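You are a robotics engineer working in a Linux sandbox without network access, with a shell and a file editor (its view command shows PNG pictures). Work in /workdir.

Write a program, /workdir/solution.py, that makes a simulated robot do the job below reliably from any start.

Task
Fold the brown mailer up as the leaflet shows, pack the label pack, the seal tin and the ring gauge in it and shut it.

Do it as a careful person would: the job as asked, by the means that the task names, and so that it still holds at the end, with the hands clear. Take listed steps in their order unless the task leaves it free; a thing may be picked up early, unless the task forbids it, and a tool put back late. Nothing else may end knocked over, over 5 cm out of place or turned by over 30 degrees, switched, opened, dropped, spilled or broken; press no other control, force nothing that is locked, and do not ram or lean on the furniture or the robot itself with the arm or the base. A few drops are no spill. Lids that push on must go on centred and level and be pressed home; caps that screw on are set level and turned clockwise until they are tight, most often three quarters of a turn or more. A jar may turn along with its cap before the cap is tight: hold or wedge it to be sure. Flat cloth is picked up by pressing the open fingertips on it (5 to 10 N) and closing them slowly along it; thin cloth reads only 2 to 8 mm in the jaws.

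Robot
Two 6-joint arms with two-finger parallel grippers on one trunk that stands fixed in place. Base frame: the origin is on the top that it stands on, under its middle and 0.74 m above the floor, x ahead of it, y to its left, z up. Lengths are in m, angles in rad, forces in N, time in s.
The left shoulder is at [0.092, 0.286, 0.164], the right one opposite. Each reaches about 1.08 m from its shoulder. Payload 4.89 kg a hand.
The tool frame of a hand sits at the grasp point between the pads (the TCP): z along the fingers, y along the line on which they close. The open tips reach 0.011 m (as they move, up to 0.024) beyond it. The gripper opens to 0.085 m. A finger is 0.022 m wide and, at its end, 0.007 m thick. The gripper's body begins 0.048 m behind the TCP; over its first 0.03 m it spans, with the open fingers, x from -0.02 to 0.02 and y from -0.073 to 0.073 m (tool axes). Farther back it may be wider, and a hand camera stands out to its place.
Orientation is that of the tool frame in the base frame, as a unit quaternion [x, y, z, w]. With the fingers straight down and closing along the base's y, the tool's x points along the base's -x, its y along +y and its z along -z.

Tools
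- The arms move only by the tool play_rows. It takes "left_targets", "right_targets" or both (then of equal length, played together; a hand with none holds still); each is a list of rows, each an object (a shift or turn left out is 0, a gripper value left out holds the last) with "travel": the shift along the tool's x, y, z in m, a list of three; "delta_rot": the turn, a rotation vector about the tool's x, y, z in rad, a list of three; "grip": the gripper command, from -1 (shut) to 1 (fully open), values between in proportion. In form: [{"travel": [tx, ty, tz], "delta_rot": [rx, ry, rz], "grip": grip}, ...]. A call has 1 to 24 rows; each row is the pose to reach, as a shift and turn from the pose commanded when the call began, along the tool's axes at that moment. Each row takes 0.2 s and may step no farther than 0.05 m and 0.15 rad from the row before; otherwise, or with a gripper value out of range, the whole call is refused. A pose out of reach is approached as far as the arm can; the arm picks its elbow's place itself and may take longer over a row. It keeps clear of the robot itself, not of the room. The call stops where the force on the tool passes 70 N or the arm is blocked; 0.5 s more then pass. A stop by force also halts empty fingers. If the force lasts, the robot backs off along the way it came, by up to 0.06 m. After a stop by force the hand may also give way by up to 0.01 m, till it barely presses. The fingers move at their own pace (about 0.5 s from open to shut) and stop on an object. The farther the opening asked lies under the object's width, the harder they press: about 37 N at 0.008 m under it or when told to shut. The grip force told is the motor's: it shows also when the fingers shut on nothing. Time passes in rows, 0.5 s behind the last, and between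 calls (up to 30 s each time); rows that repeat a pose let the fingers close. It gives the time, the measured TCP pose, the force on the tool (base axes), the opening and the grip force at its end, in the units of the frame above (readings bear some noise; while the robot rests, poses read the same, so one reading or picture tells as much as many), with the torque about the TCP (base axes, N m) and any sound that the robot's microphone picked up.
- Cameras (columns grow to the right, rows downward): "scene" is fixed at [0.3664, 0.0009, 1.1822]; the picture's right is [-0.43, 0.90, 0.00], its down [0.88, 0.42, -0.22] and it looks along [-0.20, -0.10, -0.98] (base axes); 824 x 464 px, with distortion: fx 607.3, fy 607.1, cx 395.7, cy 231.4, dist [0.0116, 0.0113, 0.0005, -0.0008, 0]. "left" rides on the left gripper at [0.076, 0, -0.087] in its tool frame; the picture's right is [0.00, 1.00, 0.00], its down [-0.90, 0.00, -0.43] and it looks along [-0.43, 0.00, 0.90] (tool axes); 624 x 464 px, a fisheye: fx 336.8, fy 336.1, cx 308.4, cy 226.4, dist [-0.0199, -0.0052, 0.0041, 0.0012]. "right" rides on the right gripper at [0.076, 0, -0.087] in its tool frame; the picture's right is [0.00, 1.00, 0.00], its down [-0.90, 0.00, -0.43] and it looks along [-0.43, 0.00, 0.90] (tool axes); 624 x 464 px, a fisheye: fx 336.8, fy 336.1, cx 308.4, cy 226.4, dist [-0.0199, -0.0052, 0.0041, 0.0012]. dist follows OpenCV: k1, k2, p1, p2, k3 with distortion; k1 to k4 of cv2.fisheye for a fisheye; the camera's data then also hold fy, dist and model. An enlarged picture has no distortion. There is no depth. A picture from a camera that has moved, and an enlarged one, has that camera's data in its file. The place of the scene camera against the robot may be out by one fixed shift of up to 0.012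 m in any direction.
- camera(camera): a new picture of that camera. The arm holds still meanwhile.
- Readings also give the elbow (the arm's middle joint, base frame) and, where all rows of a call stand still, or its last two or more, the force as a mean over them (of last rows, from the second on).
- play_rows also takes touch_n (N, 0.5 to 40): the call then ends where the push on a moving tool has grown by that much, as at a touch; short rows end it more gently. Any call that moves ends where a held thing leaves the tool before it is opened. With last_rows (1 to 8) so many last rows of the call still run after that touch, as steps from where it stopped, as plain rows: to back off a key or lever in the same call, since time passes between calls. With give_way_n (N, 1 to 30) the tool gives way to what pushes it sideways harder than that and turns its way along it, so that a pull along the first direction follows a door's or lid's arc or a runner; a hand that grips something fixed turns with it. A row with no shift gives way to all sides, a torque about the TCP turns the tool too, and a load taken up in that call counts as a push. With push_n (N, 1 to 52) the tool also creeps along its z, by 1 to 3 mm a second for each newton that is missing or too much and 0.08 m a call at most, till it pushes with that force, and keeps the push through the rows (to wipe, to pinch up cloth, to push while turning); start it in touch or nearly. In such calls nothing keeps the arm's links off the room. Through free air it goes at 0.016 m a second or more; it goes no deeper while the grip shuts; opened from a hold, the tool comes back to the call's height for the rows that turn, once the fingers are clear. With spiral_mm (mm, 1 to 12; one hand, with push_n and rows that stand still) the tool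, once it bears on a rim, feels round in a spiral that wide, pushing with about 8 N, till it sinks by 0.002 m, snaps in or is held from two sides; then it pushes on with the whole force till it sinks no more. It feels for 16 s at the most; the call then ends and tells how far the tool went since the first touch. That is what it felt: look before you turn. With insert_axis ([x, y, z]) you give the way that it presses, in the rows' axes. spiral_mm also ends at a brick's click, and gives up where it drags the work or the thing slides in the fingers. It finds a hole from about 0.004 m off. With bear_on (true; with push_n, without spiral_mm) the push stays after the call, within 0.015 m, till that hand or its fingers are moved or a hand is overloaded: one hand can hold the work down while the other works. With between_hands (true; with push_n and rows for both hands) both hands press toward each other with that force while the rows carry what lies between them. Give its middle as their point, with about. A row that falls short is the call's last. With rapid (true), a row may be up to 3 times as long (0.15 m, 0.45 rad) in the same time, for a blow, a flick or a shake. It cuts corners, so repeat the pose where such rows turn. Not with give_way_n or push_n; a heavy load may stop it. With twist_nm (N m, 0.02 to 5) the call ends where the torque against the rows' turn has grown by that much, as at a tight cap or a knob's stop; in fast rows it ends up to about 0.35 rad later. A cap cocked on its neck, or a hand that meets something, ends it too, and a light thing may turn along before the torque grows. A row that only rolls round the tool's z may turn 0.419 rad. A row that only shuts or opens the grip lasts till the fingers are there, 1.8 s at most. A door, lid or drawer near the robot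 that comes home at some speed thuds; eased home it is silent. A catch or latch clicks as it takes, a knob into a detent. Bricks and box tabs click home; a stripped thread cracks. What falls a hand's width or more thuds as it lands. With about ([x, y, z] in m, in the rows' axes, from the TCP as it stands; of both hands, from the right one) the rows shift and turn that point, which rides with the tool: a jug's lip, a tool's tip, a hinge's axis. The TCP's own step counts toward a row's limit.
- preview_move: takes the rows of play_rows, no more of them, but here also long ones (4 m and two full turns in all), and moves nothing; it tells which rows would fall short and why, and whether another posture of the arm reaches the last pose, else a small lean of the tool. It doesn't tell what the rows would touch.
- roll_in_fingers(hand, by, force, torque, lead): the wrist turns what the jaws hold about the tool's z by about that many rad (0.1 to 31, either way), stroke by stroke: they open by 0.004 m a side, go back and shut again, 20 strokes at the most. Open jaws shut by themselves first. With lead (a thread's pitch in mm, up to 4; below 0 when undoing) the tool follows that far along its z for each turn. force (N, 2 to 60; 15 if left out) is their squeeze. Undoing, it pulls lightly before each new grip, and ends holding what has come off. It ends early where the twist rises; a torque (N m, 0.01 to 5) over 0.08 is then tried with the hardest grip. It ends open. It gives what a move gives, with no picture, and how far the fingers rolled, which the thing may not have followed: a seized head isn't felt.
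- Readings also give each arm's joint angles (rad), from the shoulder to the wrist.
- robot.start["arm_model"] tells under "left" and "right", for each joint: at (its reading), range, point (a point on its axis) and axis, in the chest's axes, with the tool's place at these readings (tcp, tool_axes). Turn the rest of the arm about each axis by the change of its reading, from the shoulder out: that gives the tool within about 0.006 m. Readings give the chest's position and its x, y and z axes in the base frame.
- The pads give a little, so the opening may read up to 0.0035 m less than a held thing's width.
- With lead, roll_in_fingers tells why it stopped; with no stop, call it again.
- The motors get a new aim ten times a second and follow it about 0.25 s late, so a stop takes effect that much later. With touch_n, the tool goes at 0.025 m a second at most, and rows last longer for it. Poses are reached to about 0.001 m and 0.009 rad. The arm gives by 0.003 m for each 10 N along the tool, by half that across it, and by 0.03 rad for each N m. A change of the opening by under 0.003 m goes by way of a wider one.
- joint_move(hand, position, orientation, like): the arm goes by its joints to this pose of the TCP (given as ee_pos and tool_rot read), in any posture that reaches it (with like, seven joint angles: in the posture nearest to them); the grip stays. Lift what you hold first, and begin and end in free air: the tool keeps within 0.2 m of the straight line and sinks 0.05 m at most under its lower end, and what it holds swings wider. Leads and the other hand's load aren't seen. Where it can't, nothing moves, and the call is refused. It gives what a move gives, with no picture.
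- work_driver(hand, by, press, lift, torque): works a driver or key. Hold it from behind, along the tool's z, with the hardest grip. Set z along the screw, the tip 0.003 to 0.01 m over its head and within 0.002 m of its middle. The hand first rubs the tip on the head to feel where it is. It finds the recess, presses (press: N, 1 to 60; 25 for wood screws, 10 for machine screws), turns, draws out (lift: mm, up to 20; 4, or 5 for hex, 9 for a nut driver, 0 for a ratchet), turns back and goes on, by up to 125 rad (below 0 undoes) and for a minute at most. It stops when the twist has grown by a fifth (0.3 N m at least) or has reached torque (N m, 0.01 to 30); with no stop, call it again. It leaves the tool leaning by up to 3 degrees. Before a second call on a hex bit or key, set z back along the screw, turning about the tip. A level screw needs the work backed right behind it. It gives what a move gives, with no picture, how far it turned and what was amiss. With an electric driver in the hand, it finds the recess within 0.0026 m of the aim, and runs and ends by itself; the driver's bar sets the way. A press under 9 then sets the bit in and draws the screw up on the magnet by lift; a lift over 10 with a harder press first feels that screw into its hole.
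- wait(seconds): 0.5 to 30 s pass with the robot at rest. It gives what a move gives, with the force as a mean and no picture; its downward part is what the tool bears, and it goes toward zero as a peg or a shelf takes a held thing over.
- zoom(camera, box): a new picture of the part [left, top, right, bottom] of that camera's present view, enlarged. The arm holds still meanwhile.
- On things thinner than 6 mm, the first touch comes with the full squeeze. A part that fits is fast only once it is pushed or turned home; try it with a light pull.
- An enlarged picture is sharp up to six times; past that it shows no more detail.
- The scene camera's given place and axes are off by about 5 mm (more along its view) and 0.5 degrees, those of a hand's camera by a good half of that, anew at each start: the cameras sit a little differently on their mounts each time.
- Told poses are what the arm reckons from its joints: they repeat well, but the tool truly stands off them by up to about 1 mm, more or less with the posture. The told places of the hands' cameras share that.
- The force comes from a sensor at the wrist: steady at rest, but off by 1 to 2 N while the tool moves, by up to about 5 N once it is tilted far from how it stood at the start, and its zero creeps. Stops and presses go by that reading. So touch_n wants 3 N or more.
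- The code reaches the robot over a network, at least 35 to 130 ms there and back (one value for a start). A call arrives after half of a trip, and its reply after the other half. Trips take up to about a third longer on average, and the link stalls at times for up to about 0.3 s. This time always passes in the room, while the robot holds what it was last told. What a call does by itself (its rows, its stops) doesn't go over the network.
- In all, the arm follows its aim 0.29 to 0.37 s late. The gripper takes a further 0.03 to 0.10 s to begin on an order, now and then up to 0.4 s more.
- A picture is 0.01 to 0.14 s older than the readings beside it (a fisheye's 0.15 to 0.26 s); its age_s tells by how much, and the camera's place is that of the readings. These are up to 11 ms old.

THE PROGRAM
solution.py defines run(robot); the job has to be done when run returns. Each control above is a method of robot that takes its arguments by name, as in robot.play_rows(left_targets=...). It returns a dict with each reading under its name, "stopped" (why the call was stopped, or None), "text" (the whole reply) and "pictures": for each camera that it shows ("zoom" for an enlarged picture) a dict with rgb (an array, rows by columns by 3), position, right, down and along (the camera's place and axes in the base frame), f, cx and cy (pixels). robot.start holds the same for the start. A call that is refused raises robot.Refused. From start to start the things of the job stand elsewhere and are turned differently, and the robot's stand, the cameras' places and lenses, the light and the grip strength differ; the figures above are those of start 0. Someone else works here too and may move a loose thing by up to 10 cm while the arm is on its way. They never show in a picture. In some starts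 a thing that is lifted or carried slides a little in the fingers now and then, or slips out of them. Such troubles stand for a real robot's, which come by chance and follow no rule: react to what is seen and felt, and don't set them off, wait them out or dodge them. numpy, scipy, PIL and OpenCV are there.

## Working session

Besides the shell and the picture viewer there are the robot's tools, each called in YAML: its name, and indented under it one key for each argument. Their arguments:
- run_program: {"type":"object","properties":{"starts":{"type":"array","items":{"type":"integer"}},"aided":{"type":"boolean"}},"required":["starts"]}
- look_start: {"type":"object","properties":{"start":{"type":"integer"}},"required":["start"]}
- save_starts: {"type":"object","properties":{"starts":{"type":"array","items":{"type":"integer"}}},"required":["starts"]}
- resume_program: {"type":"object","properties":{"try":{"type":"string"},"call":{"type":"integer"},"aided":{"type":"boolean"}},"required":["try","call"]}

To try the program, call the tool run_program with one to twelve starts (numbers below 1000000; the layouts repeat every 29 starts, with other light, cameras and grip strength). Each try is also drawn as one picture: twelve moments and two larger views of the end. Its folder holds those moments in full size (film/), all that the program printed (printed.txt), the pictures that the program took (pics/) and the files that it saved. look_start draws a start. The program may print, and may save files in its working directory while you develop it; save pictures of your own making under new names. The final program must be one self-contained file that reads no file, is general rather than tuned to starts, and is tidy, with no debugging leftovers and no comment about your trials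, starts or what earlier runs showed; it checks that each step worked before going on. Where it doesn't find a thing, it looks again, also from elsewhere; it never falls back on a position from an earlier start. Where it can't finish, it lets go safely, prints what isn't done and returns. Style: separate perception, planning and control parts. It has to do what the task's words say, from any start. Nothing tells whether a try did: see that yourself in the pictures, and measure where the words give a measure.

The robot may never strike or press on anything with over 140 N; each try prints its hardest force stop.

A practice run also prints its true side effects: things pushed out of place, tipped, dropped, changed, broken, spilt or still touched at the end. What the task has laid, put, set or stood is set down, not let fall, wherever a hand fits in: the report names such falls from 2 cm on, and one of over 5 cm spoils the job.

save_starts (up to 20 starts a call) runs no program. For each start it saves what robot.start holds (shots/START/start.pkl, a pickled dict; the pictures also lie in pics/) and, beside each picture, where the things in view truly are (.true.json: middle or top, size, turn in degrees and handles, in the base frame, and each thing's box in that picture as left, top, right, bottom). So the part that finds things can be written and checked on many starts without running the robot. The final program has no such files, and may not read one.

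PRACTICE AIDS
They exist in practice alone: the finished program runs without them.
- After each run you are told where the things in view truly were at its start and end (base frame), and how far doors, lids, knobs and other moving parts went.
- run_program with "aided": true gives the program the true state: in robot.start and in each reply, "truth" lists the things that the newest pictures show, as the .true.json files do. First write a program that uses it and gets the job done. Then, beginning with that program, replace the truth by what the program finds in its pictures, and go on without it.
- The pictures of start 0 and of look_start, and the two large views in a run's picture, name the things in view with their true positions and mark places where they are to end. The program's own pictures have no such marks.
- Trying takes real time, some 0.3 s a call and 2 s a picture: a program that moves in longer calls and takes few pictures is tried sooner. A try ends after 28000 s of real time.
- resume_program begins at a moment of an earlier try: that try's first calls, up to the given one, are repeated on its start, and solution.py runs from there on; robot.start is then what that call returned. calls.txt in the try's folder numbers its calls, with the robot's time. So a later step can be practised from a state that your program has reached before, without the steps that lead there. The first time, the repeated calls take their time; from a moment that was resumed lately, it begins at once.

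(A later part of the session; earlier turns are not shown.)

```bash
cd /workdir && cat src/a_model.py
```

```text
"""Fold the mailer, pack the three things in it and shut it.

Lengths are in mm and angles in degrees, except for joint angles and at the robot's interface.
The box frame lies under the middle of the mailer's floor: X to the box's right, Y towards the lid.
The parts of this file: models, perception, planning, control, the job.
"""
import contextlib
import copy
import itertools
import re
from collections import namedtuple

import cv2
import numpy as np
from scipy.optimize import least_squares
from scipy.sparse.csgraph import dijkstra
from scipy.spatial.transform import Rotation

# ======================================================================================
# Models: frames, the card, the arms
# ======================================================================================

HANDS = ('left', 'right')
OTHER = {'left': 'right', 'right': 'left'}
SIDES = {'left': -1, 'right': 1}
UP = np.array([0.0, 0.0, 1.0])


class Failed(Exception):
    """A step could not be planned or did not work."""


class Blocked(Failed):
    """An arm cannot get where it should."""


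class Slipped(Failed):
    """A thing is not in the fingers."""


def pose(rotation=np.eye(3), position=(0, 0, 0)):
    """4x4 frame(s) from rotation(s) and position(s)."""
    rotation, position = np.asarray(rotation, float), np.asarray(position, float)
    frame = np.zeros(np.broadcast_shapes(rotation.shape[:-2], position.shape[:-1]) + (4, 4))
    frame[..., :3, :3], frame[..., :3, 3], frame[..., 3, 3] = rotation, position, 1
    return frame


def turn(axis, angle):
    return Rotation.from_rotvec(np.radians(angle) * np.asarray(axis, float)).as_matrix()


def turn_about(point, axis, angle):
    spin = turn(axis, angle)
    return pose(spin, point - spin @ np.asarray(point, float))


def flat_pose(x, y, yaw):
    return pose(turn(UP, yaw), (x, y, 0))


def yaw_of(frame):
    return np.degrees(np.arctan2(frame[1, 0], frame[0, 0]))


def apply(frame, points):
    return np.asarray(points, float) @ frame[:3, :3].T + frame[:3, 3]


def shifted(frame, by):
    return pose(frame[..., :3, :3], frame[..., :3, 3] + by)


def apart(a, b):
    """Distance and angle (rad) between two frames."""
    return np.linalg.norm(a[:3, 3] - b[:3, 3]), Rotation.from_matrix(a[:3, :3].T @ b[:3, :3]).magnitude()


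def between(a, b, share):
    spin = Rotation.from_matrix(a[:3, :3].T @ b[:3, :3]).as_rotvec()
    return pose(a[:3, :3] @ Rotation.from_rotvec(spin * share).as_matrix(),
                a[:3, 3] + (b[:3, 3] - a[:3, 3]) * share)


# ---- the card ----

CARD = 3.0
Panel = namedtuple('Panel', 'parent out hinge outline')  # out: from the hinge to the free edge


def rectangle(x0, x1, y0, y1):
    return [(x0, y0), (x1, y0), (x1, y1), (x0, y1)]


def cut_panels():
    """The blank as it lies flat, each panel after its parent."""
    panels = {
        'floor': (None, (0, 0), 0, rectangle(-93.3, 93.3, -56.5, 56.5)),
        'front wall': ('floor', (0, -1), 56.5, rectangle(-90, 90, -123, -56.5)),
        'back wall': ('floor', (0, 1), 56.5, rectangle(-90, 90, 56.5, 123.5)),
        'lid': ('back wall', (0, 1), 123.5, rectangle(-82, 82, 123.5, 233)),
        'tuck flap': ('lid', (0, 1), 233, [(-77, 233), (77, 233), (77, 273), (71.1, 287.1), (57, 293),
                                           (-57, 293), (-71.1, 287.1), (-77, 273)]),
    }
    ear = np.array([(90, 59.5), (141.5, 59.5), (141.5, 105), (118, 119), (90, 121)])
    wing = [(82, 126), (104, 131), (122, 143), (134, 158), (139.5, 172), (139.5, 205), (82, 226)]
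    for side, sign in SIDES.items():
        for name, parent, hinge, outline in (
                ('front ear', 'front wall', 90, ear * (1, -1)),
                ('back ear', 'back wall', 90, ear),
                ('lid wing', 'lid', 82, wing),
                ('outer wall', 'floor', 93.3, rectangle(93.3, 160.3, -57.5, 57.5)),
                ('wall top', f'{side} outer wall', 160.3, rectangle(160.3, 167.1, -54, 54)),
                ('inner wall', f'{side} wall top', 167.1, rectangle(167.1, 231, -51, 51))):
            panels[f'{side} {name}'] = (parent, (sign, 0), hinge, np.array(outline) * (sign, 1))
    return {name: Panel(parent, np.array([*out, 0.0]), hinge, np.array(outline, float))
            for name, (parent, out, hinge, outline) in panels.items()}


def edge_lines(outline):
    """Outward normals and offsets of a convex outline's edges."""
    run = np.roll(outline, -1, 0) - outline
    normals = run[:, ::-1] * (1, -1) / np.linalg.norm(run, axis=1)[:, None]
    normals *= np.sign(((outline - outline.mean(0)) * normals).sum(1))[:, None]
    return normals, (normals * outline).sum(1)


PANELS = cut_panels()
EDGES = {name: edge_lines(panel.outline) for name, panel in PANELS.items()}


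def family(crease):
    """A panel and all that hangs on it."""
    names = [crease]
    for name, panel in PANELS.items():
        if panel.parent in names:
            names.append(name)
    return tuple(names)


def folded(name, angle):
    panel = PANELS[name]
    return turn_about(panel.out * panel.hinge + UP * CARD / 2, np.cross(panel.out, UP), angle)


def panel_frames(angles):
    """For each panel, the frame that takes its points on the flat blank to the box frame."""
    frames = {'floor': np.eye(4)}
    for name, panel in PANELS.items():
        if panel.parent:
            frames[name] = frames[panel.parent] @ folded(name, angles.get(name, 0))
    return frames


def rest_angle(fold, held=True):
    """Where a crease springs back to from this fold, at once or after being held."""
    return max(0.0, (0.63 if held else 0.53) * (fold - 8))


# ---- the things to pack ----

SIZES = {'label pack': (85, 52), 'seal tin': (52, 52), 'ring gauge': (53, 53)}
THING_HEIGHT = 16.0


def thing_spheres(name):
    """A thing as spheres in its own frame, which lies under its middle with x along its length."""
    length, width = SIZES[name]
    if length == width:
        rim = np.exp(1j * np.radians(np.arange(0, 360, 30))) * (width / 2 - 7)
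        spots = zip(rim.real, rim.imag)
    else:
        spots = itertools.product(np.linspace(-1, 1, 7) * (length / 2 - 7), np.linspace(-1, 1, 4) * (width / 2 - 7))
    return np.array([(x, y, THING_HEIGHT / 2, THING_HEIGHT / 2) for x, y in spots])


# ---- the arms: the right one is the mirror image of the left ----

SHOULDER = np.array([60.0, 420.0, 164.0])
JOINT_LOW = np.array([-2.967, -1.658, 0.035, -1.152, -2.967, -3.054])
JOINT_HIGH = np.array([2.967, 1.955, 2.862, 4.765, 2.967, 3.054])
UPPER_ARM, FOREARM, WRIST_DROP, WRIST_OFFSET, TOOL_LENGTH = 425.0, 392.0, 100.0, 134.0, 242.0
MIRROR = {'left': np.array([1.0, 1, 1]), 'right': np.array([1.0, -1, 1])}
MAX_OPENING = 85.0
CAMERA_MOUNT = pose(turn((0, 1, 0), -25.5) @ turn(UP, 90), (76, 0, -87))  # axes: right, down, along


def arm_points(hand, joints):
    """Joint places and link directions for rows of joint angles."""
    q = np.atleast_2d(joints).T[..., None]
    out = np.cos(q[0]) * (1, 0, 0) - np.sin(q[0]) * (0, 1, 0)
    side = np.cross(UP, out)
    upper = np.sin(q[1]) * out + np.cos(q[1]) * UP
    fore = np.sin(q[1] + q[2]) * out + np.cos(q[1] + q[2]) * UP
    drop = np.cos(q[1] + q[2] - q[3]) * out - np.sin(q[1] + q[2] - q[3]) * UP
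    z = -np.cos(q[4]) * side - np.sin(q[4]) * np.cross(drop, side)
    x = -np.cos(q[5]) * drop + np.sin(q[5]) * np.cross(z, drop)
    elbow = SHOULDER + UPPER_ARM * upper - 7 * side
    wrist1 = elbow + FOREARM * fore
    wrist2 = wrist1 - (WRIST_OFFSET - 7) * side
    wrist3 = wrist2 + WRIST_DROP * drop
    points = dict(base=SHOULDER + 0 * side, side=side, upper=upper, fore=fore, drop=drop, z=z, x=x,
                  shoulder=SHOULDER - 138 * side, elbow=elbow, wrist1=wrist1, wrist2=wrist2,
                  wrist3=wrist3, tcp=wrist3 + TOOL_LENGTH * z)
    points = {name: value * MIRROR[hand] for name, value in points.items()}
    points['y'] = np.cross(points['z'], points['x'])
    return points


def tool_poses(hand, joints):
    p = arm_points(hand, joints)
    return pose(np.stack([p['x'], p['y'], p['z']], -1), p['tcp'])


def joints_for(hand, poses):
    """Elbow-up joint angles for tool poses, and their distance from the joint limits (< 0: none)."""
    poses = np.reshape(poses, (-1, 4, 4))
    x, z, tcp = (poses[:, :3, i] * MIRROR[hand] for i in (0, 2, 3))
    wrist = tcp - TOOL_LENGTH * z - SHOULDER
    radius = np.hypot(wrist[:, 0], wrist[:, 1])
    pan = -np.arctan2(wrist[:, 1], wrist[:, 0]) - np.arcsin(np.clip(WRIST_OFFSET / radius, -1, 1))
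    pan = (pan + np.pi) % (2 * np.pi) - np.pi
    out = np.stack([np.cos(pan), -np.sin(pan), 0 * pan], 1)
    side = np.cross(UP, out)
    swing = np.arccos(np.clip(-(z * side).sum(1), -0.9999, 0.9999))
    drop = np.cross(z, side) / np.sin(swing)[:, None]
    reach = wrist - WRIST_DROP * drop
    ahead, above = (reach * out).sum(1), reach[:, 2]
    cosine = (ahead ** 2 + above ** 2 - UPPER_ARM ** 2 - FOREARM ** 2) / (2 * UPPER_ARM * FOREARM)
    elbow = np.arccos(np.clip(cosine, -1, 1))
    lift = np.arctan2(ahead, above) - np.arctan2(FOREARM * np.sin(elbow), UPPER_ARM + FOREARM * np.cos(elbow))
    pitch = (lift + elbow - np.arctan2(-drop[:, 2], (drop * out).sum(1)) + 1.335) % (2 * np.pi) - 1.335
    roll = np.arctan2((x * np.cross(z, drop)).sum(1), -(x * drop).sum(1))
    joints = np.stack([pan, lift, elbow, pitch, swing, roll], 1)
    room = np.minimum(joints - JOINT_LOW, JOINT_HIGH - joints).min(1)
    room = np.minimum(room, np.sin(swing) - 0.25)
    return joints, np.where((radius > WRIST_OFFSET + 5) & (abs(cosine) < 1), room, -1)


def arm_capsules(p):
    """The links as capsules (starts, ends, radii), from the base to the hand."""
    side, x, y, z, tcp = p['side'], p['x'], p['y'], p['z'], p['tcp']
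    starts, ends, radii = zip(
        (p['base'] - 100 * UP, p['base'] + 20 * UP, 60),
        (p['shoulder'] - 20 * side, p['shoulder'] + 100 * side, 60),
        (p['shoulder'], p['shoulder'] + 400 * p['upper'], 50),
        (p['elbow'] - 140 * side, p['elbow'] - 20 * side, 55),
        (p['elbow'] + 10 * p['fore'], p['wrist1'], 38),
        (p['wrist1'] + 20 * side, p['wrist1'] - 120 * side, 40),
        (p['wrist2'] - 10 * p['drop'], p['wrist2'] + 110 * p['drop'], 40),
        (p['wrist3'] - 20 * z, p['wrist3'] + 80 * z, 40),
        (tcp - 150 * z, tcp - 100 * z, 40),
        (tcp - 65 * z - 45 * y, tcp - 65 * z + 45 * y, 20),
        (tcp - 40 * z, tcp + 12 * z, 13),
        (tcp - 100 * z + 76 * x, tcp - 115 * z + 40 * x, 18),
        (tcp - 98 * z - 40 * x, tcp - 110 * z - 40 * x, 20))
    return np.stack(starts, 1), np.stack(ends, 1), np.array(radii, float)


MAST = (np.array([[(0, 0, -20), (-70, 0, 95), (-3, 0, 100), (-68, 0, 400.0)]]),
        np.array([[(0, 0, 30), (45, 0, 95), (-68, 0, 400), (-170, 0, 760.0)]]), np.array([50, 30, 20, 20.0]))
OWN_PAIRS = np.array([(i, j) for i in range(5) for j in range(i + 4, 13)]).T


def tip_reach(opening):
    """How far the fingertips stand beyond the TCP."""
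    return np.sqrt(57.15 ** 2 - (opening / 2 - 5) ** 2) - 32.8


def hand_spheres(opening):
    """The hand as spheres in the tool frame: rows of x, y, z, radius."""
    half, tip = opening / 2, tip_reach(opening)
    inner = np.array([half + 7.7, tip - 44.3])
    outer = inner + (17.9, -6.5)
    swing = np.arccos((half - 5) / 57.15) - 0.855
    knuckle = (30.6, -83.5) + 31.7 * np.array([np.cos(swing - 0.12), np.sin(swing - 0.12)])
    finger = [(x, half + 3.5, tip - depth, 4.5) for x in (-6.5, 0, 6.5) for depth in (4.5, 13, 22, 32)]
    finger += [(0, half + 7, tip - depth, 6.5) for depth in (13, 23, 33)]
    finger += [(x, *point, 7) for x in (-6.5, 6.5) for point in np.linspace(outer, knuckle, 4)]
    finger += [(x, *point, 7) for x in (-12, 12) for point in np.linspace(inner, (12.7, -77), 4)]
    finger += [(0, *(inner + outer) / 2 + (0, 5), 9), (0, *(knuckle + (30.6, -83.5)) / 2, 12)]
    body = [(0, y, -84, 20) for y in (-20, 0, 20)] + [(0, 0, z, 39) for z in (-118, -150, -185, -220, -255)]
    body += [(78, y, -97, 16) for y in (-8, 8)] + [(50, 0, -112, 16), (-39, 0, -98, 19), (-39, 0, -120, 19)]
    return np.vstack([finger, np.array(finger) * (1, -1, 1, 1), body])


SHUT_TIP = np.array([(x * a, y * b, z) for x, y, z in ((11, 5.7, 24), (7, 12.7, 17.7))
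                     for a in (-1, 1) for b in (-1, 1)])


class World:
    """What the program believes: the box, the table's edge, loose things and the arms."""

    def __init__(self):
        self.box = None
        self.angles = dict.fromkeys(PANELS, 0.0)
        self.locked = set()
        self.table_edge = np.inf
        self.things = {}
        self.loads = {}
        self.joints = {}
        self.opening = {}

    def imagine(self, box=None, angles=(), joints=()):
        """A copy with another place of the box, other creases or other (rows of) joint angles."""
        other = copy.copy(self)
        other.box = self.box if box is None else box
        other.angles, other.joints = {**self.angles, **dict(angles)}, {**self.joints, **dict(joints)}
        return other

    def tipped(self, crease, angle, angles=()):
        """A copy in which a panel still lies flat, and the floor is tipped up about the crease to it."""
        return self.imagine(self.box @ folded(crease, -angle), {crease: angle, **dict(angles)})

    def sweep(self, crease, angles):
        return [self.imagine(angles={crease: angle}) for angle in angles]

    def passing(self, hand, poses):
        """A copy in which an arm fills all the room that it takes on its way through some poses."""
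        return self.imagine(joints={hand: joints_for(hand, np.array(poses))[0]})

    def along(self, direction):
        """A direction of the box frame in the base frame."""
        return self.box[:3, :3] @ np.asarray(direction, float)

    def sign(self, hand):
        """+1 for the arm on the box's right, -1 for the other."""
        return 1 if self.box[1, 0] * MIRROR[hand][1] > 0 else -1

    def side(self, hand):
        return 'right' if self.sign(hand) > 0 else 'left'

    def is_packed(self, name):
        return name in self.things and all(abs(apply(np.linalg.inv(self.box), self.things[name][:3, 3]))
                                           < (85, 55, 55))

    def frame(self, panel):
        return self.box @ panel_frames(self.angles)[panel]
```

```bash
cd /workdir && cat src/c_plan.py src/c2_keys.py
```

```text
# ======================================================================================
# Planning
# ======================================================================================

ROOMY = 6.0  # more slack than this is no better
# One pose of a stroke: the tool's rotations to choose from (box frame), the TCP's place and an extra
# cost for each, the opening, the creases' angles then, and the panels that the fingers may touch.
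Key = namedtuple('Key', 'rotations places cost opening angles touching')


def segment_gaps(a, b, c, d):
    """Distances between the segments a-b and c-d."""
    def dot(p, q):
        return np.einsum('...i,...i', p, q)
    u, v, w = b - a, d - c, a - c
    uu, uv, vv, uw, vw = dot(u, u), dot(u, v), dot(v, v), dot(u, w), dot(v, w)
    s = np.clip((uv * vw - vv * uw) / np.maximum(uu * vv - uv * uv, 1e-6), 0, 1)
    t = np.clip((uv * s + vw) / np.maximum(vv, 1e-6), 0, 1)
    s = np.clip((uv * t - uw) / np.maximum(uu, 1e-6), 0, 1)
    return np.linalg.norm(w + s[..., None] * u - t[..., None] * v, axis=-1)


def capsule_gap(mine, theirs):
    gaps = segment_gaps(mine[0][:, :, None], mine[1][:, :, None], theirs[0][:, None], theirs[1][:, None])
    return (gaps - mine[2][:, None] - theirs[2]).min((1, 2))


def robot_slack(world, hand, points, with_other, passing):
    """Room to spare between an arm and the rest of the robot. In passing, an arm needs little room from itself."""
    starts, ends, radii = mine = arm_capsules(points)
    i, j = OWN_PAIRS
    own = segment_gaps(starts[:, i], ends[:, i], starts[:, j], ends[:, j]) - radii[i] - radii[j]
    theirs = arm_capsules(arm_points(OTHER[hand], world.joints[OTHER[hand]]))
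    theirs[2][1:4] += 15  # the robot keeps farther from an upper arm than from a hand
    if with_other:
        theirs = theirs[0].reshape(1, -1, 3), theirs[1].reshape(1, -1, 3), np.tile(theirs[2], len(theirs[0]))
    else:
        theirs = theirs[0][:1, :1], theirs[1][:1, :1], theirs[2][:1]
    return np.min([(own.min(1) - 44) * (10 if passing else 1), (capsule_gap(mine, MAST) - 10) / 2,
                   (capsule_gap(mine, theirs) - 20) / 2], 0)


def room_slack(world, hand, points, opening, angles, touching):
    """Room to spare between an arm and the card, the table and the loose things."""
    spheres = np.vstack([hand_spheres(opening), world.loads.get(hand, np.zeros((0, 4)))])
    from_tip = tip_reach(opening) - spheres[:, 2]
    axes = np.stack([points['x'], points['y'], points['z']], 1)
    wrist = [points['wrist2'], points['wrist1'], (points['wrist2'] + points['wrist3']) / 2,
             (points['wrist1'] + points['wrist2']) / 2]
    wrist += [points['wrist1'] - back * points['fore'] for back in (55, 110, 165, 220)]
    centres = np.concatenate([spheres[:, :3] @ axes + points['tcp'][:, None], np.stack(wrist, 1)], 1)
    centres = centres.astype(np.float32)
    from_tip = np.append(from_tip, [300] * len(wrist))
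    reach = np.append(spheres[:, 3], [48] * len(wrist)) + np.clip(0.1 * from_tip - 4, -2, 8)
    fingers = from_tip < (75 if 'deep' in touching else 40)
    over_table = (centres[..., 0] < world.table_edge + 15 + reach) & ~(fingers & ('table' in touching))
    gaps = np.where(over_table, centres[..., 2], np.inf)
    for name, thing in world.things.items():
        length, width = SIZES[name]
        off = (centres[..., :2] - thing[:2, 3]) @ thing[:2, :2]
        beside = (np.linalg.norm(off, axis=-1) - width / 2 if length == width
                  else (abs(off) - (length / 2, width / 2)).max(-1))
        gap = np.hypot(np.maximum(beside, 0), np.maximum(centres[..., 2] - thing[2, 3] - THING_HEIGHT, 0))
        gaps = np.minimum(gaps, np.where(fingers & (name in touching), np.inf, gap))
    if world.box is not None:
        limit = (reach + 27).astype(np.float32)
        for name, frame in panel_frames(angles).items():
            back = np.linalg.inv(world.box @ frame).astype(np.float32)
            off = abs(centres @ back[2, :3] + (back[2, 3] - np.float32(CARD / 2)))
            near = np.nonzero((off < limit) & ~(fingers & (name in touching)))
            normals, offsets = EDGES[name]
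            beside = (normals @ back[:2, :3] @ centres[near].T + (normals @ back[:2, 3] - offsets)[:, None]).max(0)
            gaps[near] = np.minimum(gaps[near], np.hypot(np.maximum(beside, 0), off[near]) - CARD / 2)
    return np.minimum((gaps - reach).min(1), 25)


def slack(world, hand, joints, opening, angles=None, touching=(), with_other=True, passing=False):
    """Room to spare for rows of joint angles; below 0 is too near."""
    if len(joints) > 500:
        return np.concatenate([slack(world, hand, part, opening, angles, touching, with_other, passing)
                               for part in np.array_split(joints, 1 + len(joints) // 400)])
    points = arm_points(hand, joints)
    room = robot_slack(world, hand, points, with_other, passing)
    free = room > 0
    if free.any():
        points = {name: value[free] for name, value in points.items()}
        room[free] = np.minimum(room[free], room_slack(world, hand, points, opening, angles or world.angles, touching))
    return room


def leaning(leans, rolls):
    """Rotations of a downward tool: its wrist leans towards each (X, Y), its x axis points at each roll."""
    rotations = [turn((-y, x, 0), 1) @ turn(UP, roll) for x, y in leans for roll in rolls]
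    return np.array(rotations) @ np.diag([1.0, -1, -1])


LEANS = [(x, y) for x in range(-70, 71, 10) for y in range(-70, 71, 10) if np.hypot(x, y) < 73]
ANY_WAY = leaning(LEANS, range(0, 360, 15))


def lean_cost(rotations, lean, weight):
    """Grows as the tool's axis strays from the given lean; weight is the cost at about 30 degrees."""
    return weight * 7.5 * (1 - rotations[:, :, 2] @ leaning([lean], [0])[0][:, 2])


def tip_places(rotations, point, normal, gap=0.0):
    """TCP places at which the shut fingertips stand by gap off a surface, their middle over point."""
    depth = -np.einsum('i,nij,kj->nk', normal, rotations, SHUT_TIP - (0, 0, 24)).min(1)
    return point + (depth + gap)[:, None] * normal - 24 * rotations[:, :, 2]


def plan_stroke(world, hand, keys, with_other=True, sway=()):
    """The cheapest smooth chain of poses through the keys: its cost and the poses in the base frame.
    There must be room also if the back wall, and the lid with it, sways to these angles."""
    best, last, layers = np.zeros(1), world.joints[hand][None], []
    for number, key in enumerate(keys):
        poses = world.box @ pose(key.rotations, key.places)
        joints, room = joints_for(hand, poses)
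        chosen = np.flatnonzero((room > 0.04) & (key.cost < 30))
        total, came_from = key.cost + 100 * np.clip(0.25 - room, 0, None) ** 2, np.zeros(len(poses), int)
        for part in np.array_split(chosen, 1 + len(chosen) // 200):
            moves = (joints[part] ** 2).sum(1)[:, None] + (last ** 2).sum(1) - 2 * joints[part] @ last.T
            if layers:
                alike = poses[part, :3, :3].reshape(-1, 9) @ layers[-1][0][:, :3, :3].reshape(-1, 9).T
                steps = best + 25 * moves + 1e6 * ((moves > 1.5) | (alike < 1 + 2 * np.cos(np.radians(19))))
            else:
                steps = best + 0.3 * moves
            total[part] += steps.min(1)
            came_from[part] = steps.argmin(1)
        chosen = chosen[total[chosen] < 1e5]
        spare = np.full(len(chosen), np.inf)
        for swayed in [{}] + [{'back wall': angle} for angle in sway]:
            if len(chosen):
                spare = np.minimum(spare, slack(world, hand, joints[chosen], key.opening,
                                                {**world.angles, **key.angles, **swayed}, key.touching, with_other))
                chosen, spare = chosen[spare > 0], spare[spare > 0]
        if not len(chosen):
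            raise Failed(f'the {hand} hand has no room at pose {number + 1} of {len(keys)}')
        best, last = total[chosen] + 0.3 * np.clip(ROOMY - spare, 0, None) ** 2, joints[chosen]
        layers.append((poses[chosen], came_from[chosen]))
    index, chain = best.argmin(), []
    for poses, came_from in reversed(layers):
        chain.insert(0, poses[index])
        index = came_from[index]
    return best.min(), chain


def plan_fixed(hand, key, panel, scenes, with_other=True):
    """The best of a key's poses for a hand that stays with a panel through the scenes (worlds).
    Returns its cost and its pose in each scene."""
    on_panel = np.linalg.inv(panel_frames(scenes[0].angles)[panel]) @ pose(key.rotations, key.places)
    chosen, cost, last = np.argsort(key.cost), np.array(key.cost, float), None
    for scene in scenes:
        joints, room = joints_for(hand, scene.frame(panel) @ on_panel[chosen])
        moves = ((joints - (scene.joints[hand] if last is None else last)) ** 2).sum(1)
        cost[chosen] += 100 * np.clip(0.25 - room, 0, None) ** 2 + (0.3 * moves if last is None else 0)
        usable = np.flatnonzero((room > 0.04) & ((moves < 4) | (last is None)))[:2000]
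        spare = slack(scene, hand, joints[usable], key.opening, None, key.touching, with_other)
        cost[chosen[usable]] += 0.3 * np.clip(ROOMY - spare, 0, None) ** 2
        chosen, last = chosen[usable[spare > 0]], joints[usable[spare > 0]]
        if not len(chosen):
            raise Failed(f'the {hand} hand has no room at the {panel}')
    best = chosen[cost[chosen].argmin()]
    return cost[best], [scene.frame(panel) @ on_panel[best] for scene in scenes]


def pose_costs(world, hand, poses, opening, touching=(), with_other=True):
    """For each pose, a cost that grows as room gets scarce; infinite where there is none."""
    joints, room = joints_for(hand, poses)
    spare = np.full(len(joints), -1.0)
    if (room > 0.04).any():
        spare[room > 0.04] = slack(world, hand, joints[room > 0.04], opening, None, touching, with_other)
    cost = 100 * np.clip(0.25 - room, 0, None) ** 2 + 0.3 * np.clip(ROOMY - spare, 0, None) ** 2
    return np.where(spare > 0, cost, np.inf)


def plan_travel(world, hand, goal, opening):
    """A way through free air from where the arm is to a pose: legs of (poses, slack along them)."""
    start = tool_poses(hand, world.joints[hand])[0]
    random = np.random.default_rng(0)
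    stops = [start, goal]
    for end in (start, goal):
        stops += [shifted(end, UP * rise - end[:3, 2] * back)
                  for rise in (0, 25, 70, 150, 260) for back in (0, 25, 70, 150) if rise or back]
        stops += [shifted(end, random.normal(0, spread, 3) + UP * spread / 2) for spread in (18, 30, 70) * 25]
    for share in random.random(80):
        stop = between(start, goal, share)
        stops.append(pose(turn(random.normal(0, 1, 3), 15) @ stop[:3, :3],
                          stop[:3, 3] + random.normal((80, 0, 140), 90)))
    joints, room = joints_for(hand, np.array(stops))
    joints[0] = world.joints[hand]
    spare = slack(world, hand, joints, opening, passing=True)
    usable = np.flatnonzero(((room > 0.04) & (spare > 3)) | (np.arange(len(stops)) < 2))
    joints, spare, places = joints[usable], spare[usable], np.array(stops)[usable, :3, 3]
    lengths = (np.linalg.norm(places[:, None] - places, axis=-1)
               + 120 * np.linalg.norm(joints[:, None] - joints, axis=-1))
    costs, legs = lengths + 60, {}
    for _ in range(400):
        before, route = dijkstra(costs, indices=0, return_predecessors=True)[1], [1]
        while route[0] > 0:
            route.insert(0, before[route[0]])
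        if route[0] < 0:
            break
        fresh = [leg for leg in zip(route, route[1:]) if leg not in legs]
        if not fresh:
            return [legs[leg] for leg in zip(route, route[1:])]
        for i, j in fresh:
            shares = np.linspace(0, 1, int(lengths[i, j] / 6) + 2)
            along = joints[i] + shares[:, None] * (joints[j] - joints[i])
            room = slack(world, hand, along, opening, passing=True)
            # Keep well clear, except close to an end that is itself tight.
            wanted = np.minimum(min(spare[i], 8) - 0.7 + 0.06 * lengths[i, j] * shares,
                                min(spare[j], 8) - 0.7 + 0.06 * lengths[i, j] * (1 - shares))
            legs[i, j] = tool_poses(hand, along), room
            if (room < np.minimum(wanted, 8)).any():
                # Legs that pass the same spot are likely to fail too.
                spot = legs[i, j][0][room.argmin(), :3, 3]
                costs += (costs > 0) * 120 * np.exp(-(segment_gaps(places[:, None], places, spot, spot) / 35) ** 2)
                costs[i, j] = costs[j, i] = 0
    raise Blocked(f'the {hand} hand finds no way')


# ---- strokes ----

TIP_CLEAR = 0.3  # a fingertip that catches a flat edge stays this far above the table


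def push_key(world, crease, angle, spot, gap=0.0):
    """The shut fingertips on the outer face of a flap folded to angle; spot is on the flat blank.
    They should point at the face, but behind a back ear there may only be room to hook round its end."""
    angles = {crease: angle}
    frame = panel_frames({**world.angles, **angles})[crease]
    normal = -frame[:3, 2]
    along = ANY_WAY.transpose(0, 2, 1) @ normal
    give = 2.5 * along ** 2 @ (0.4, 1.0, 0.3)
    places = tip_places(ANY_WAY, apply(frame, (*spot, 0)), normal, gap or -give)
    weight = 15 if 'back ear' in crease and angle < 45 else 60
    cost = weight * np.clip(0.3 + along[:, 2], 0, None) ** 2 + along[:, 1] ** 2 + lean_cost(ANY_WAY, (0, 0), 0.5)
    return Key(ANY_WAY, places, cost, 0, angles, family(crease) + (PANELS[crease].parent,))


def lift_keys(world, crease, edge, outward, folds):
    """An upright fingertip that bears on a flap's free edge and takes it up along its arc."""
    outward = np.array([*outward, 0.0]) / np.hypot(*outward)
    across = np.cross(UP, outward)[:2]
    heading = np.degrees(np.arctan2(outward[1], outward[0]))
    rotations = leaning([across * lean for lean in range(-20, 21, 5)], (heading, heading + 180))
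    level = tip_places(rotations, UP * TIP_CLEAR, UP) + 11 * outward
    keys = []
    for fold in folds:
        frame = panel_frames({**world.angles, crease: fold})[crease]
        sink = np.interp(fold, (36, 60, 90), (0, 12, 18))
        point = apply(frame, (*edge, 0))
        if fold > 90:
            point = point - frame[:3, :3] @ PANELS[crease].out * sink
        else:
            point = point - UP * sink
        keys.append(Key(rotations, level + point, lean_cost(rotations, (0, 0), 8), 0, {crease: fold},
                        family(crease) + ('table',)))
    return keys


def edge_key(world, crease, angle, edge, gap=0.0, overlap=16):
    """The side of the shut fingers against the free edge of a flap that stands off the table."""
    frame = panel_frames({**world.angles, crease: angle})[crease]
    away = PANELS[crease].out
    along = abs(ANY_WAY.transpose(0, 2, 1) @ away)
    half = np.maximum(along[:, :2] @ (11, 5.7), along[:, :2] @ (7, 12.7)) - 1.5 * along[:, 1] ** 2
    places = apply(frame, (*edge, 0)) + (half + gap)[:, None] * away - (24 - overlap) * ANY_WAY[:, :, 2]
    cost = lean_cost(ANY_WAY, 10 * away[:2], 2) + 60 * np.clip(ANY_WAY[:, :, 2] @ away, 0, None) ** 2
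    return Key(ANY_WAY, places, cost, 0, {crease: angle}, family(crease))


def roll_keys(world, side):
    """The fingers raise a side wall, open, roll it over the ears and squeeze it upright.
    The leading finger pushes; the trailing one ends outside and keeps the outer wall up.
    At the end they rise, since the tabs would jam on the floor if the wall were dragged down.
    The camera is kept to the front, away from the lid; at first the wrist may have to skew the fingers for that."""
    sign, outer = SIDES[side], f'{side} outer wall'
    touching = family(outer) + (f'{side} front ear', f'{side} back ear')

    def key(fold, roll, along, opening, thick, beyond=0, lean=0):
        """A spot of the leading finger (thick: from its pad; beyond: from its tip) on the inner wall."""
        first = min(0.8 * roll, 90)
        angles = {outer: fold, f'{side} wall top': first, f'{side} inner wall': roll - first}
        spot = apply(panel_frames(angles)[f'{side} inner wall'], (sign * (167.1 + along), -2, 0))
        rotations = leaning([(sign * lean, y) for y in range(-20, 1, 5)], range(240, 301, 5) if roll < 100 else [270])
        outward = rotations[:, :, 1] * np.sign(sign * rotations[:, :1, 1])
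        opening = 95.5 - abs(spot[0]) if opening is None else opening
        places = (spot + (opening / 2 + thick) * outward + (beyond - tip_reach(opening)) * rotations[:, :, 2]
                  + np.outer(11 * abs(rotations[:, 2, 0]), UP) * (beyond == 0))
        cost = lean_cost(rotations, (sign * lean, -5), 3) + (10 + opening) * rotations[:, 1, 1] ** 2
        return Key(rotations, places, cost, opening, angles, touching + ('deep',) * (roll > 130))
    start = world.angles[outer]
    keys = [key(start, 0, 64, 0, 30, 28, 15)._replace(touching=())]
    keys += [key(fold, 0, 64, opening, 10.5, 26, lean) for fold, opening, lean in zip(
        np.linspace(start, 90, 7), (0, 0, 0, 16, 32, 48, 64), (15, 15, 15, 10, 5, 0, 0))]
    keys += [key(90, roll, along, 64, thick) for roll, along, thick in (
        (20, 44, 10), (40, 44, 6), (65, 45, 5), (90, 47, 3), (105, 48, 0))]
    return keys + [key(90, roll, along, None, 0)
                   for roll, along in ((120, 50), (140, 56), (156, 58), (168, 53), (180, 46))]


def shut_keys(world, sign):
    """The open fingers astride the lid's front edge: the rear one brings the lid down, and the front one
    folds the tuck flap in, so that it enters behind the front wall. The hand leans to its own side (sign)."""
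    def key(lid, tuck, on_lid, on_tuck=None, lean=0, opening=0, gaps=(0, 0)):
        angles = {'lid': lid, 'tuck flap': tuck, 'back wall': world.angles['back wall'] if any(gaps) else 90}
        frames = panel_frames({**world.angles, **angles})
        rear = apply(frames['lid'], (0, 233 - on_lid, -gaps[0]))
        span = opening * turn((1, 0, 0), -lean) @ (0, -1, 0)
        if on_tuck:
            span = apply(frames['tuck flap'], (0, 233 + on_tuck, -gaps[1])) - rear
        opening = np.linalg.norm(span)
        y, x = span / opening, np.array([1.0, 0, 0])
        rotations = np.array([turn(y, tilt) @ np.column_stack([x * flip, y * flip, np.cross(x, y)])
                              for tilt in range(-25, 26, 5) for flip in (1, -1)])
        z = rotations[:, :, 2]
        places = rear + span / 2 - tip_reach(opening) * z - 11 * abs(z[:, :1]) * np.cross(x, y)
        return Key(rotations, places, 30 * (z[:, 0] + 0.34 * sign) ** 2, opening, angles, ('lid', 'tuck flap'))
    start, rest = world.angles['lid'], world.angles['tuck flap']
    return ([key(start, rest, -10, 36, gaps=(11, 6)), key(start, 80, 12, 37, gaps=(7, 0))]
            + [key(max(lid, start), tuck, on_lid, on_tuck) for lid, tuck, on_lid, on_tuck in (
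                (8, 82, 17, 39), (22, 84, 25, 40), (36, 88, 32, 40), (50, 96, 38, 40), (50, 110, 38, 38),
                (50, 124, 38, 36), (57, 123, 38, 35), (64, 118, 38, 32), (68, 114, 38, 30))]
            + [key(lid, tuck, 36, lean=lean, opening=opening) for lid, tuck, lean, opening in (
                (69, 101, -17, 50), (72, 98, -3, 66), (80, 93, 0, 70), (87, 90, 0, 70), (93, 90, 0, 70))])


# ---- holding, carrying, looking ----

def plan_hold(hand, spot, lean, scenes, with_other=False):
    """The shut fingertips on a part of the blank that lies flat."""
    flat = [name for name, frame in panel_frames(scenes[0].angles).items() if frame[2, 2] > 0.99]
    places = tip_places(ANY_WAY, np.array([*spot, CARD]), UP)
    cost = lean_cost(ANY_WAY, lean, 3) + 30 * np.clip(0.8 + ANY_WAY[:, 2, 2], 0, None)
    return plan_fixed(hand, Key(ANY_WAY, places, cost, 0, {}, (*flat, 'table')), 'floor', scenes, with_other)[1][0]


def plan_rim_hold(world, hand):
    """The shut fingertips on the top of a side wall, just outside the lid's way."""
    sign = world.sign(hand)
    rotations = leaning([(sign * x, y) for x in (5, 10, 15, 20) for y in range(-20, 21, 10)], (0, 180))
    places = (sign * 99.0, -5, 70.5) - 24 * rotations[:, :, 2]
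    key = Key(rotations, places, lean_cost(rotations, (sign * 12, 0), 2), 0, {},
              family(f'{world.side(hand)} outer wall'))
    return plan_fixed(hand, key, 'floor', [world.imagine(angles={'lid': lid}) for lid in (0, 25, 52)])[1][0]


def plan_pinch(hand, panel, scenes, spots, with_other=True):
    """The fingers either side of the front wall or the tuck flap, from its free edge: a pose for each scene."""
    sign, frame = scenes[-1].sign(hand), panel_frames(scenes[0].angles)[panel]
    depth, crease = (-88, 'front wall') if panel == 'front wall' else (262, 'back wall')
    upright = leaning([(x, 0) for x in range(-40, 41, 10)], (0, 180))
    rotations = np.tile(frame[:3, :3] @ folded(crease, -90)[:3, :3] @ upright, (len(spots), 1, 1))
    tips = np.repeat(apply(frame, [(sign * x, depth, CARD / 2) for x in spots]), len(upright), 0)
    cost = np.tile(lean_cost(upright, (0, 0), 1), len(spots))
    key = Key(rotations, tips - 24 * rotations[:, :, 2], cost, 20, {}, (panel,))
    return plan_fixed(hand, key, panel, scenes, with_other)[1]


Carry = namedtuple('Carry', 'cost hand pick place grasp')


def grasp_pose(name, lean, flip):
    """The tool in a thing's frame: across its width, the wrist leaning along its length."""
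    rotation = leaning([(lean, 0)], (flip,))[0]
    height = 5 + 11 * abs(rotation[2, 0])
    return pose(rotation, UP * (height - 5 * rotation[2, 2]) - (tip_reach(SIZES[name][1]) - 5) * rotation[:, 2])


def above(at, rise):
    """A pose over another, drawn back a little along the tool."""
    return shifted(at, rise * UP - 0.3 * rise * at[..., :3, 2])


def pick_opening(world, name):
    return SIZES[name][1] + 12 if world.is_packed(name) else MAX_OPENING - 3


def plan_carry(world, hand, name, targets):
    """The cheapest grasp that suits both where a thing lies and one of the targets (frames for it)."""
    length, width = SIZES[name]
    lying = world.things[name] @ pose([turn(UP, yaw) for yaw in range(0, 360, 15 if length == width else 180)])
    beneath = [other for other, at in world.things.items() if apart(at, world.things[name])[0] < 45]
    best = Carry(np.inf, hand, None, None, None)
    for lean, flip in itertools.product(range(0, 61, 5), (0, 180)):
        grasp = grasp_pose(name, lean, flip)
        picks, places = lying @ grasp, targets @ grasp
        cost = sum(pose_costs(world, hand, shifted(picks, rise * UP), pick_opening(world, name),
                              ('table', 'floor', *beneath)) for rise in (0, 45))
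        if np.isfinite(cost).any():
            more = sum(pose_costs(world, hand, above(places, rise), width + 12, ('table', 'floor', *SIZES))
                       for rise in (0, 25, 55))
            swing = ((joints_for(hand, picks)[0][:, None] - joints_for(hand, places)[0]) ** 2).sum(-1)
            total = cost[:, None] + more + 0.2 * swing + lean / 20 + max(lean - 40, 0) / 3
            i, j = np.unravel_index(total.argmin(), total.shape)
            if total[i, j] < best.cost:
                best = Carry(total[i, j], hand, picks[i], places[j], grasp)
    return best


def swung_aside(hand):
    """Poses in which an idle arm points in various directions, high over the table."""
    return tool_poses(hand, np.radians([(pan, 8, 78, 86, 90, 0) for pan in (0, -25, -50, -75, -100, 20)]))


def plan_view(world, hand, target, heading, height, distance, roll=0):
    """A pose whose camera looks at a point from about this heading (base frame), angle of height and distance.
    The point lies above the fingers in the picture; roll 0 has the picture upright."""
    views, costs = [], []
    for turned, raised, rolled in itertools.product(range(-30, 31, 10), range(-10, 21, 5), range(-180, 180, 15)):
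        level = turn(UP, heading + turned) @ np.array([[0.0, 0, -1], [1, 0, 0], [0, -1, 0]])
        axes = level @ turn((1, 0, 0), -(height + raised)) @ turn(UP, rolled)
        views.append(pose(axes @ turn((1, 0, 0), -6), target - distance * axes[:, 2]))
        off = (rolled - roll + 180) % 360 - 180
        costs.append((turned / 15) ** 2 + (raised / 8) ** 2 + (off / 40) ** 2)
    poses = np.array(views) @ np.linalg.inv(CAMERA_MOUNT)
    swing = ((joints_for(hand, poses)[0] - world.joints[hand]) ** 2).sum(1)
    costs = np.array(costs) + 0.1 * swing + 8 * (1 + poses[:, 2, 2])
    best = np.argsort(costs)[:900]
    costs = costs[best] + 3 * pose_costs(world, hand, poses[best], MAX_OPENING, with_other=False)
    if not np.isfinite(costs).any():
        raise Failed(f'the {hand} camera has no room')
    return poses[best[costs.argmin()]]


# ---- where to work ----

def flat_distance(boxes, points):
    """How far points on the table are from the flat blank, at the nearest of several places of it."""
    local = np.array([apply(np.linalg.inv(box), points)[:, :2] for box in boxes])
    return np.min([(local @ normals.T - offsets).max(-1) for normals, offsets in EDGES.values()], (0, 1))


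def way_through(places):
    return [between(a, b, share) for a, b in zip(places, places[1:]) for share in np.linspace(0, 1, 12)]


def in_the_way(world, places):
    """The things that the flat blank would meet if it slid through these places."""
    return [name for name in world.things if flat_distance(
        way_through(places), apply(world.things[name], thing_spheres(name)[:, :3])).min() < 22]


def plan_places(world):
    """Where to raise the lid, far enough ahead for it to clear the mast, and where to do the rest:
    about midway between the arms, and on the table by a good margin."""
    if world.table_edge < 340:
        raise Failed('the table has no room for the mailer')
    x = min(np.clip(world.table_edge - 55, 325, 370), world.table_edge - 25)
    options = [(flat_pose(max(x, 353), y, 90), flat_pose(x, y, 90)) for y in (0, -20, 20, -40, 40)]
    return min(options[:5 if x > 335 else 3], key=lambda places: len(in_the_way(world, [world.box, *places])))


def free_spots(world, name, places):
    """Frames for a thing on the table, near it but clear of the blank's way, the arms and the other things."""
    here, radius = world.things[name][:3, 3], np.hypot(*SIZES[name]) / 2
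    spots = grid(np.arange(0, min(world.table_edge - radius - 10, 460), 10), np.arange(-680, 681, 10), [0.0])
    room = flat_distance(way_through(places), spots) - radius - 12
    for hand in HANDS:
        room = np.minimum(room, np.linalg.norm((spots - SHOULDER * MIRROR[hand])[:, :2], axis=1) - 190)
    for other, at in world.things.items():
        if other != name:
            room = np.minimum(room, np.linalg.norm(spots - at[:3, 3], axis=1) - radius - SIZES[other][0] / 2 - 20)
    spots, room = spots[room > 0], room[room > 0]
    if not len(spots):
        raise Failed(f'there is no free place for the {name}')
    best = np.argsort(np.linalg.norm(spots - here, axis=1) - 8 * np.minimum(room, 20))[:24:4]
    return np.array([pose(turn(UP, yaw), spot) for spot in spots[best] for yaw in range(0, 360, 30)])
```

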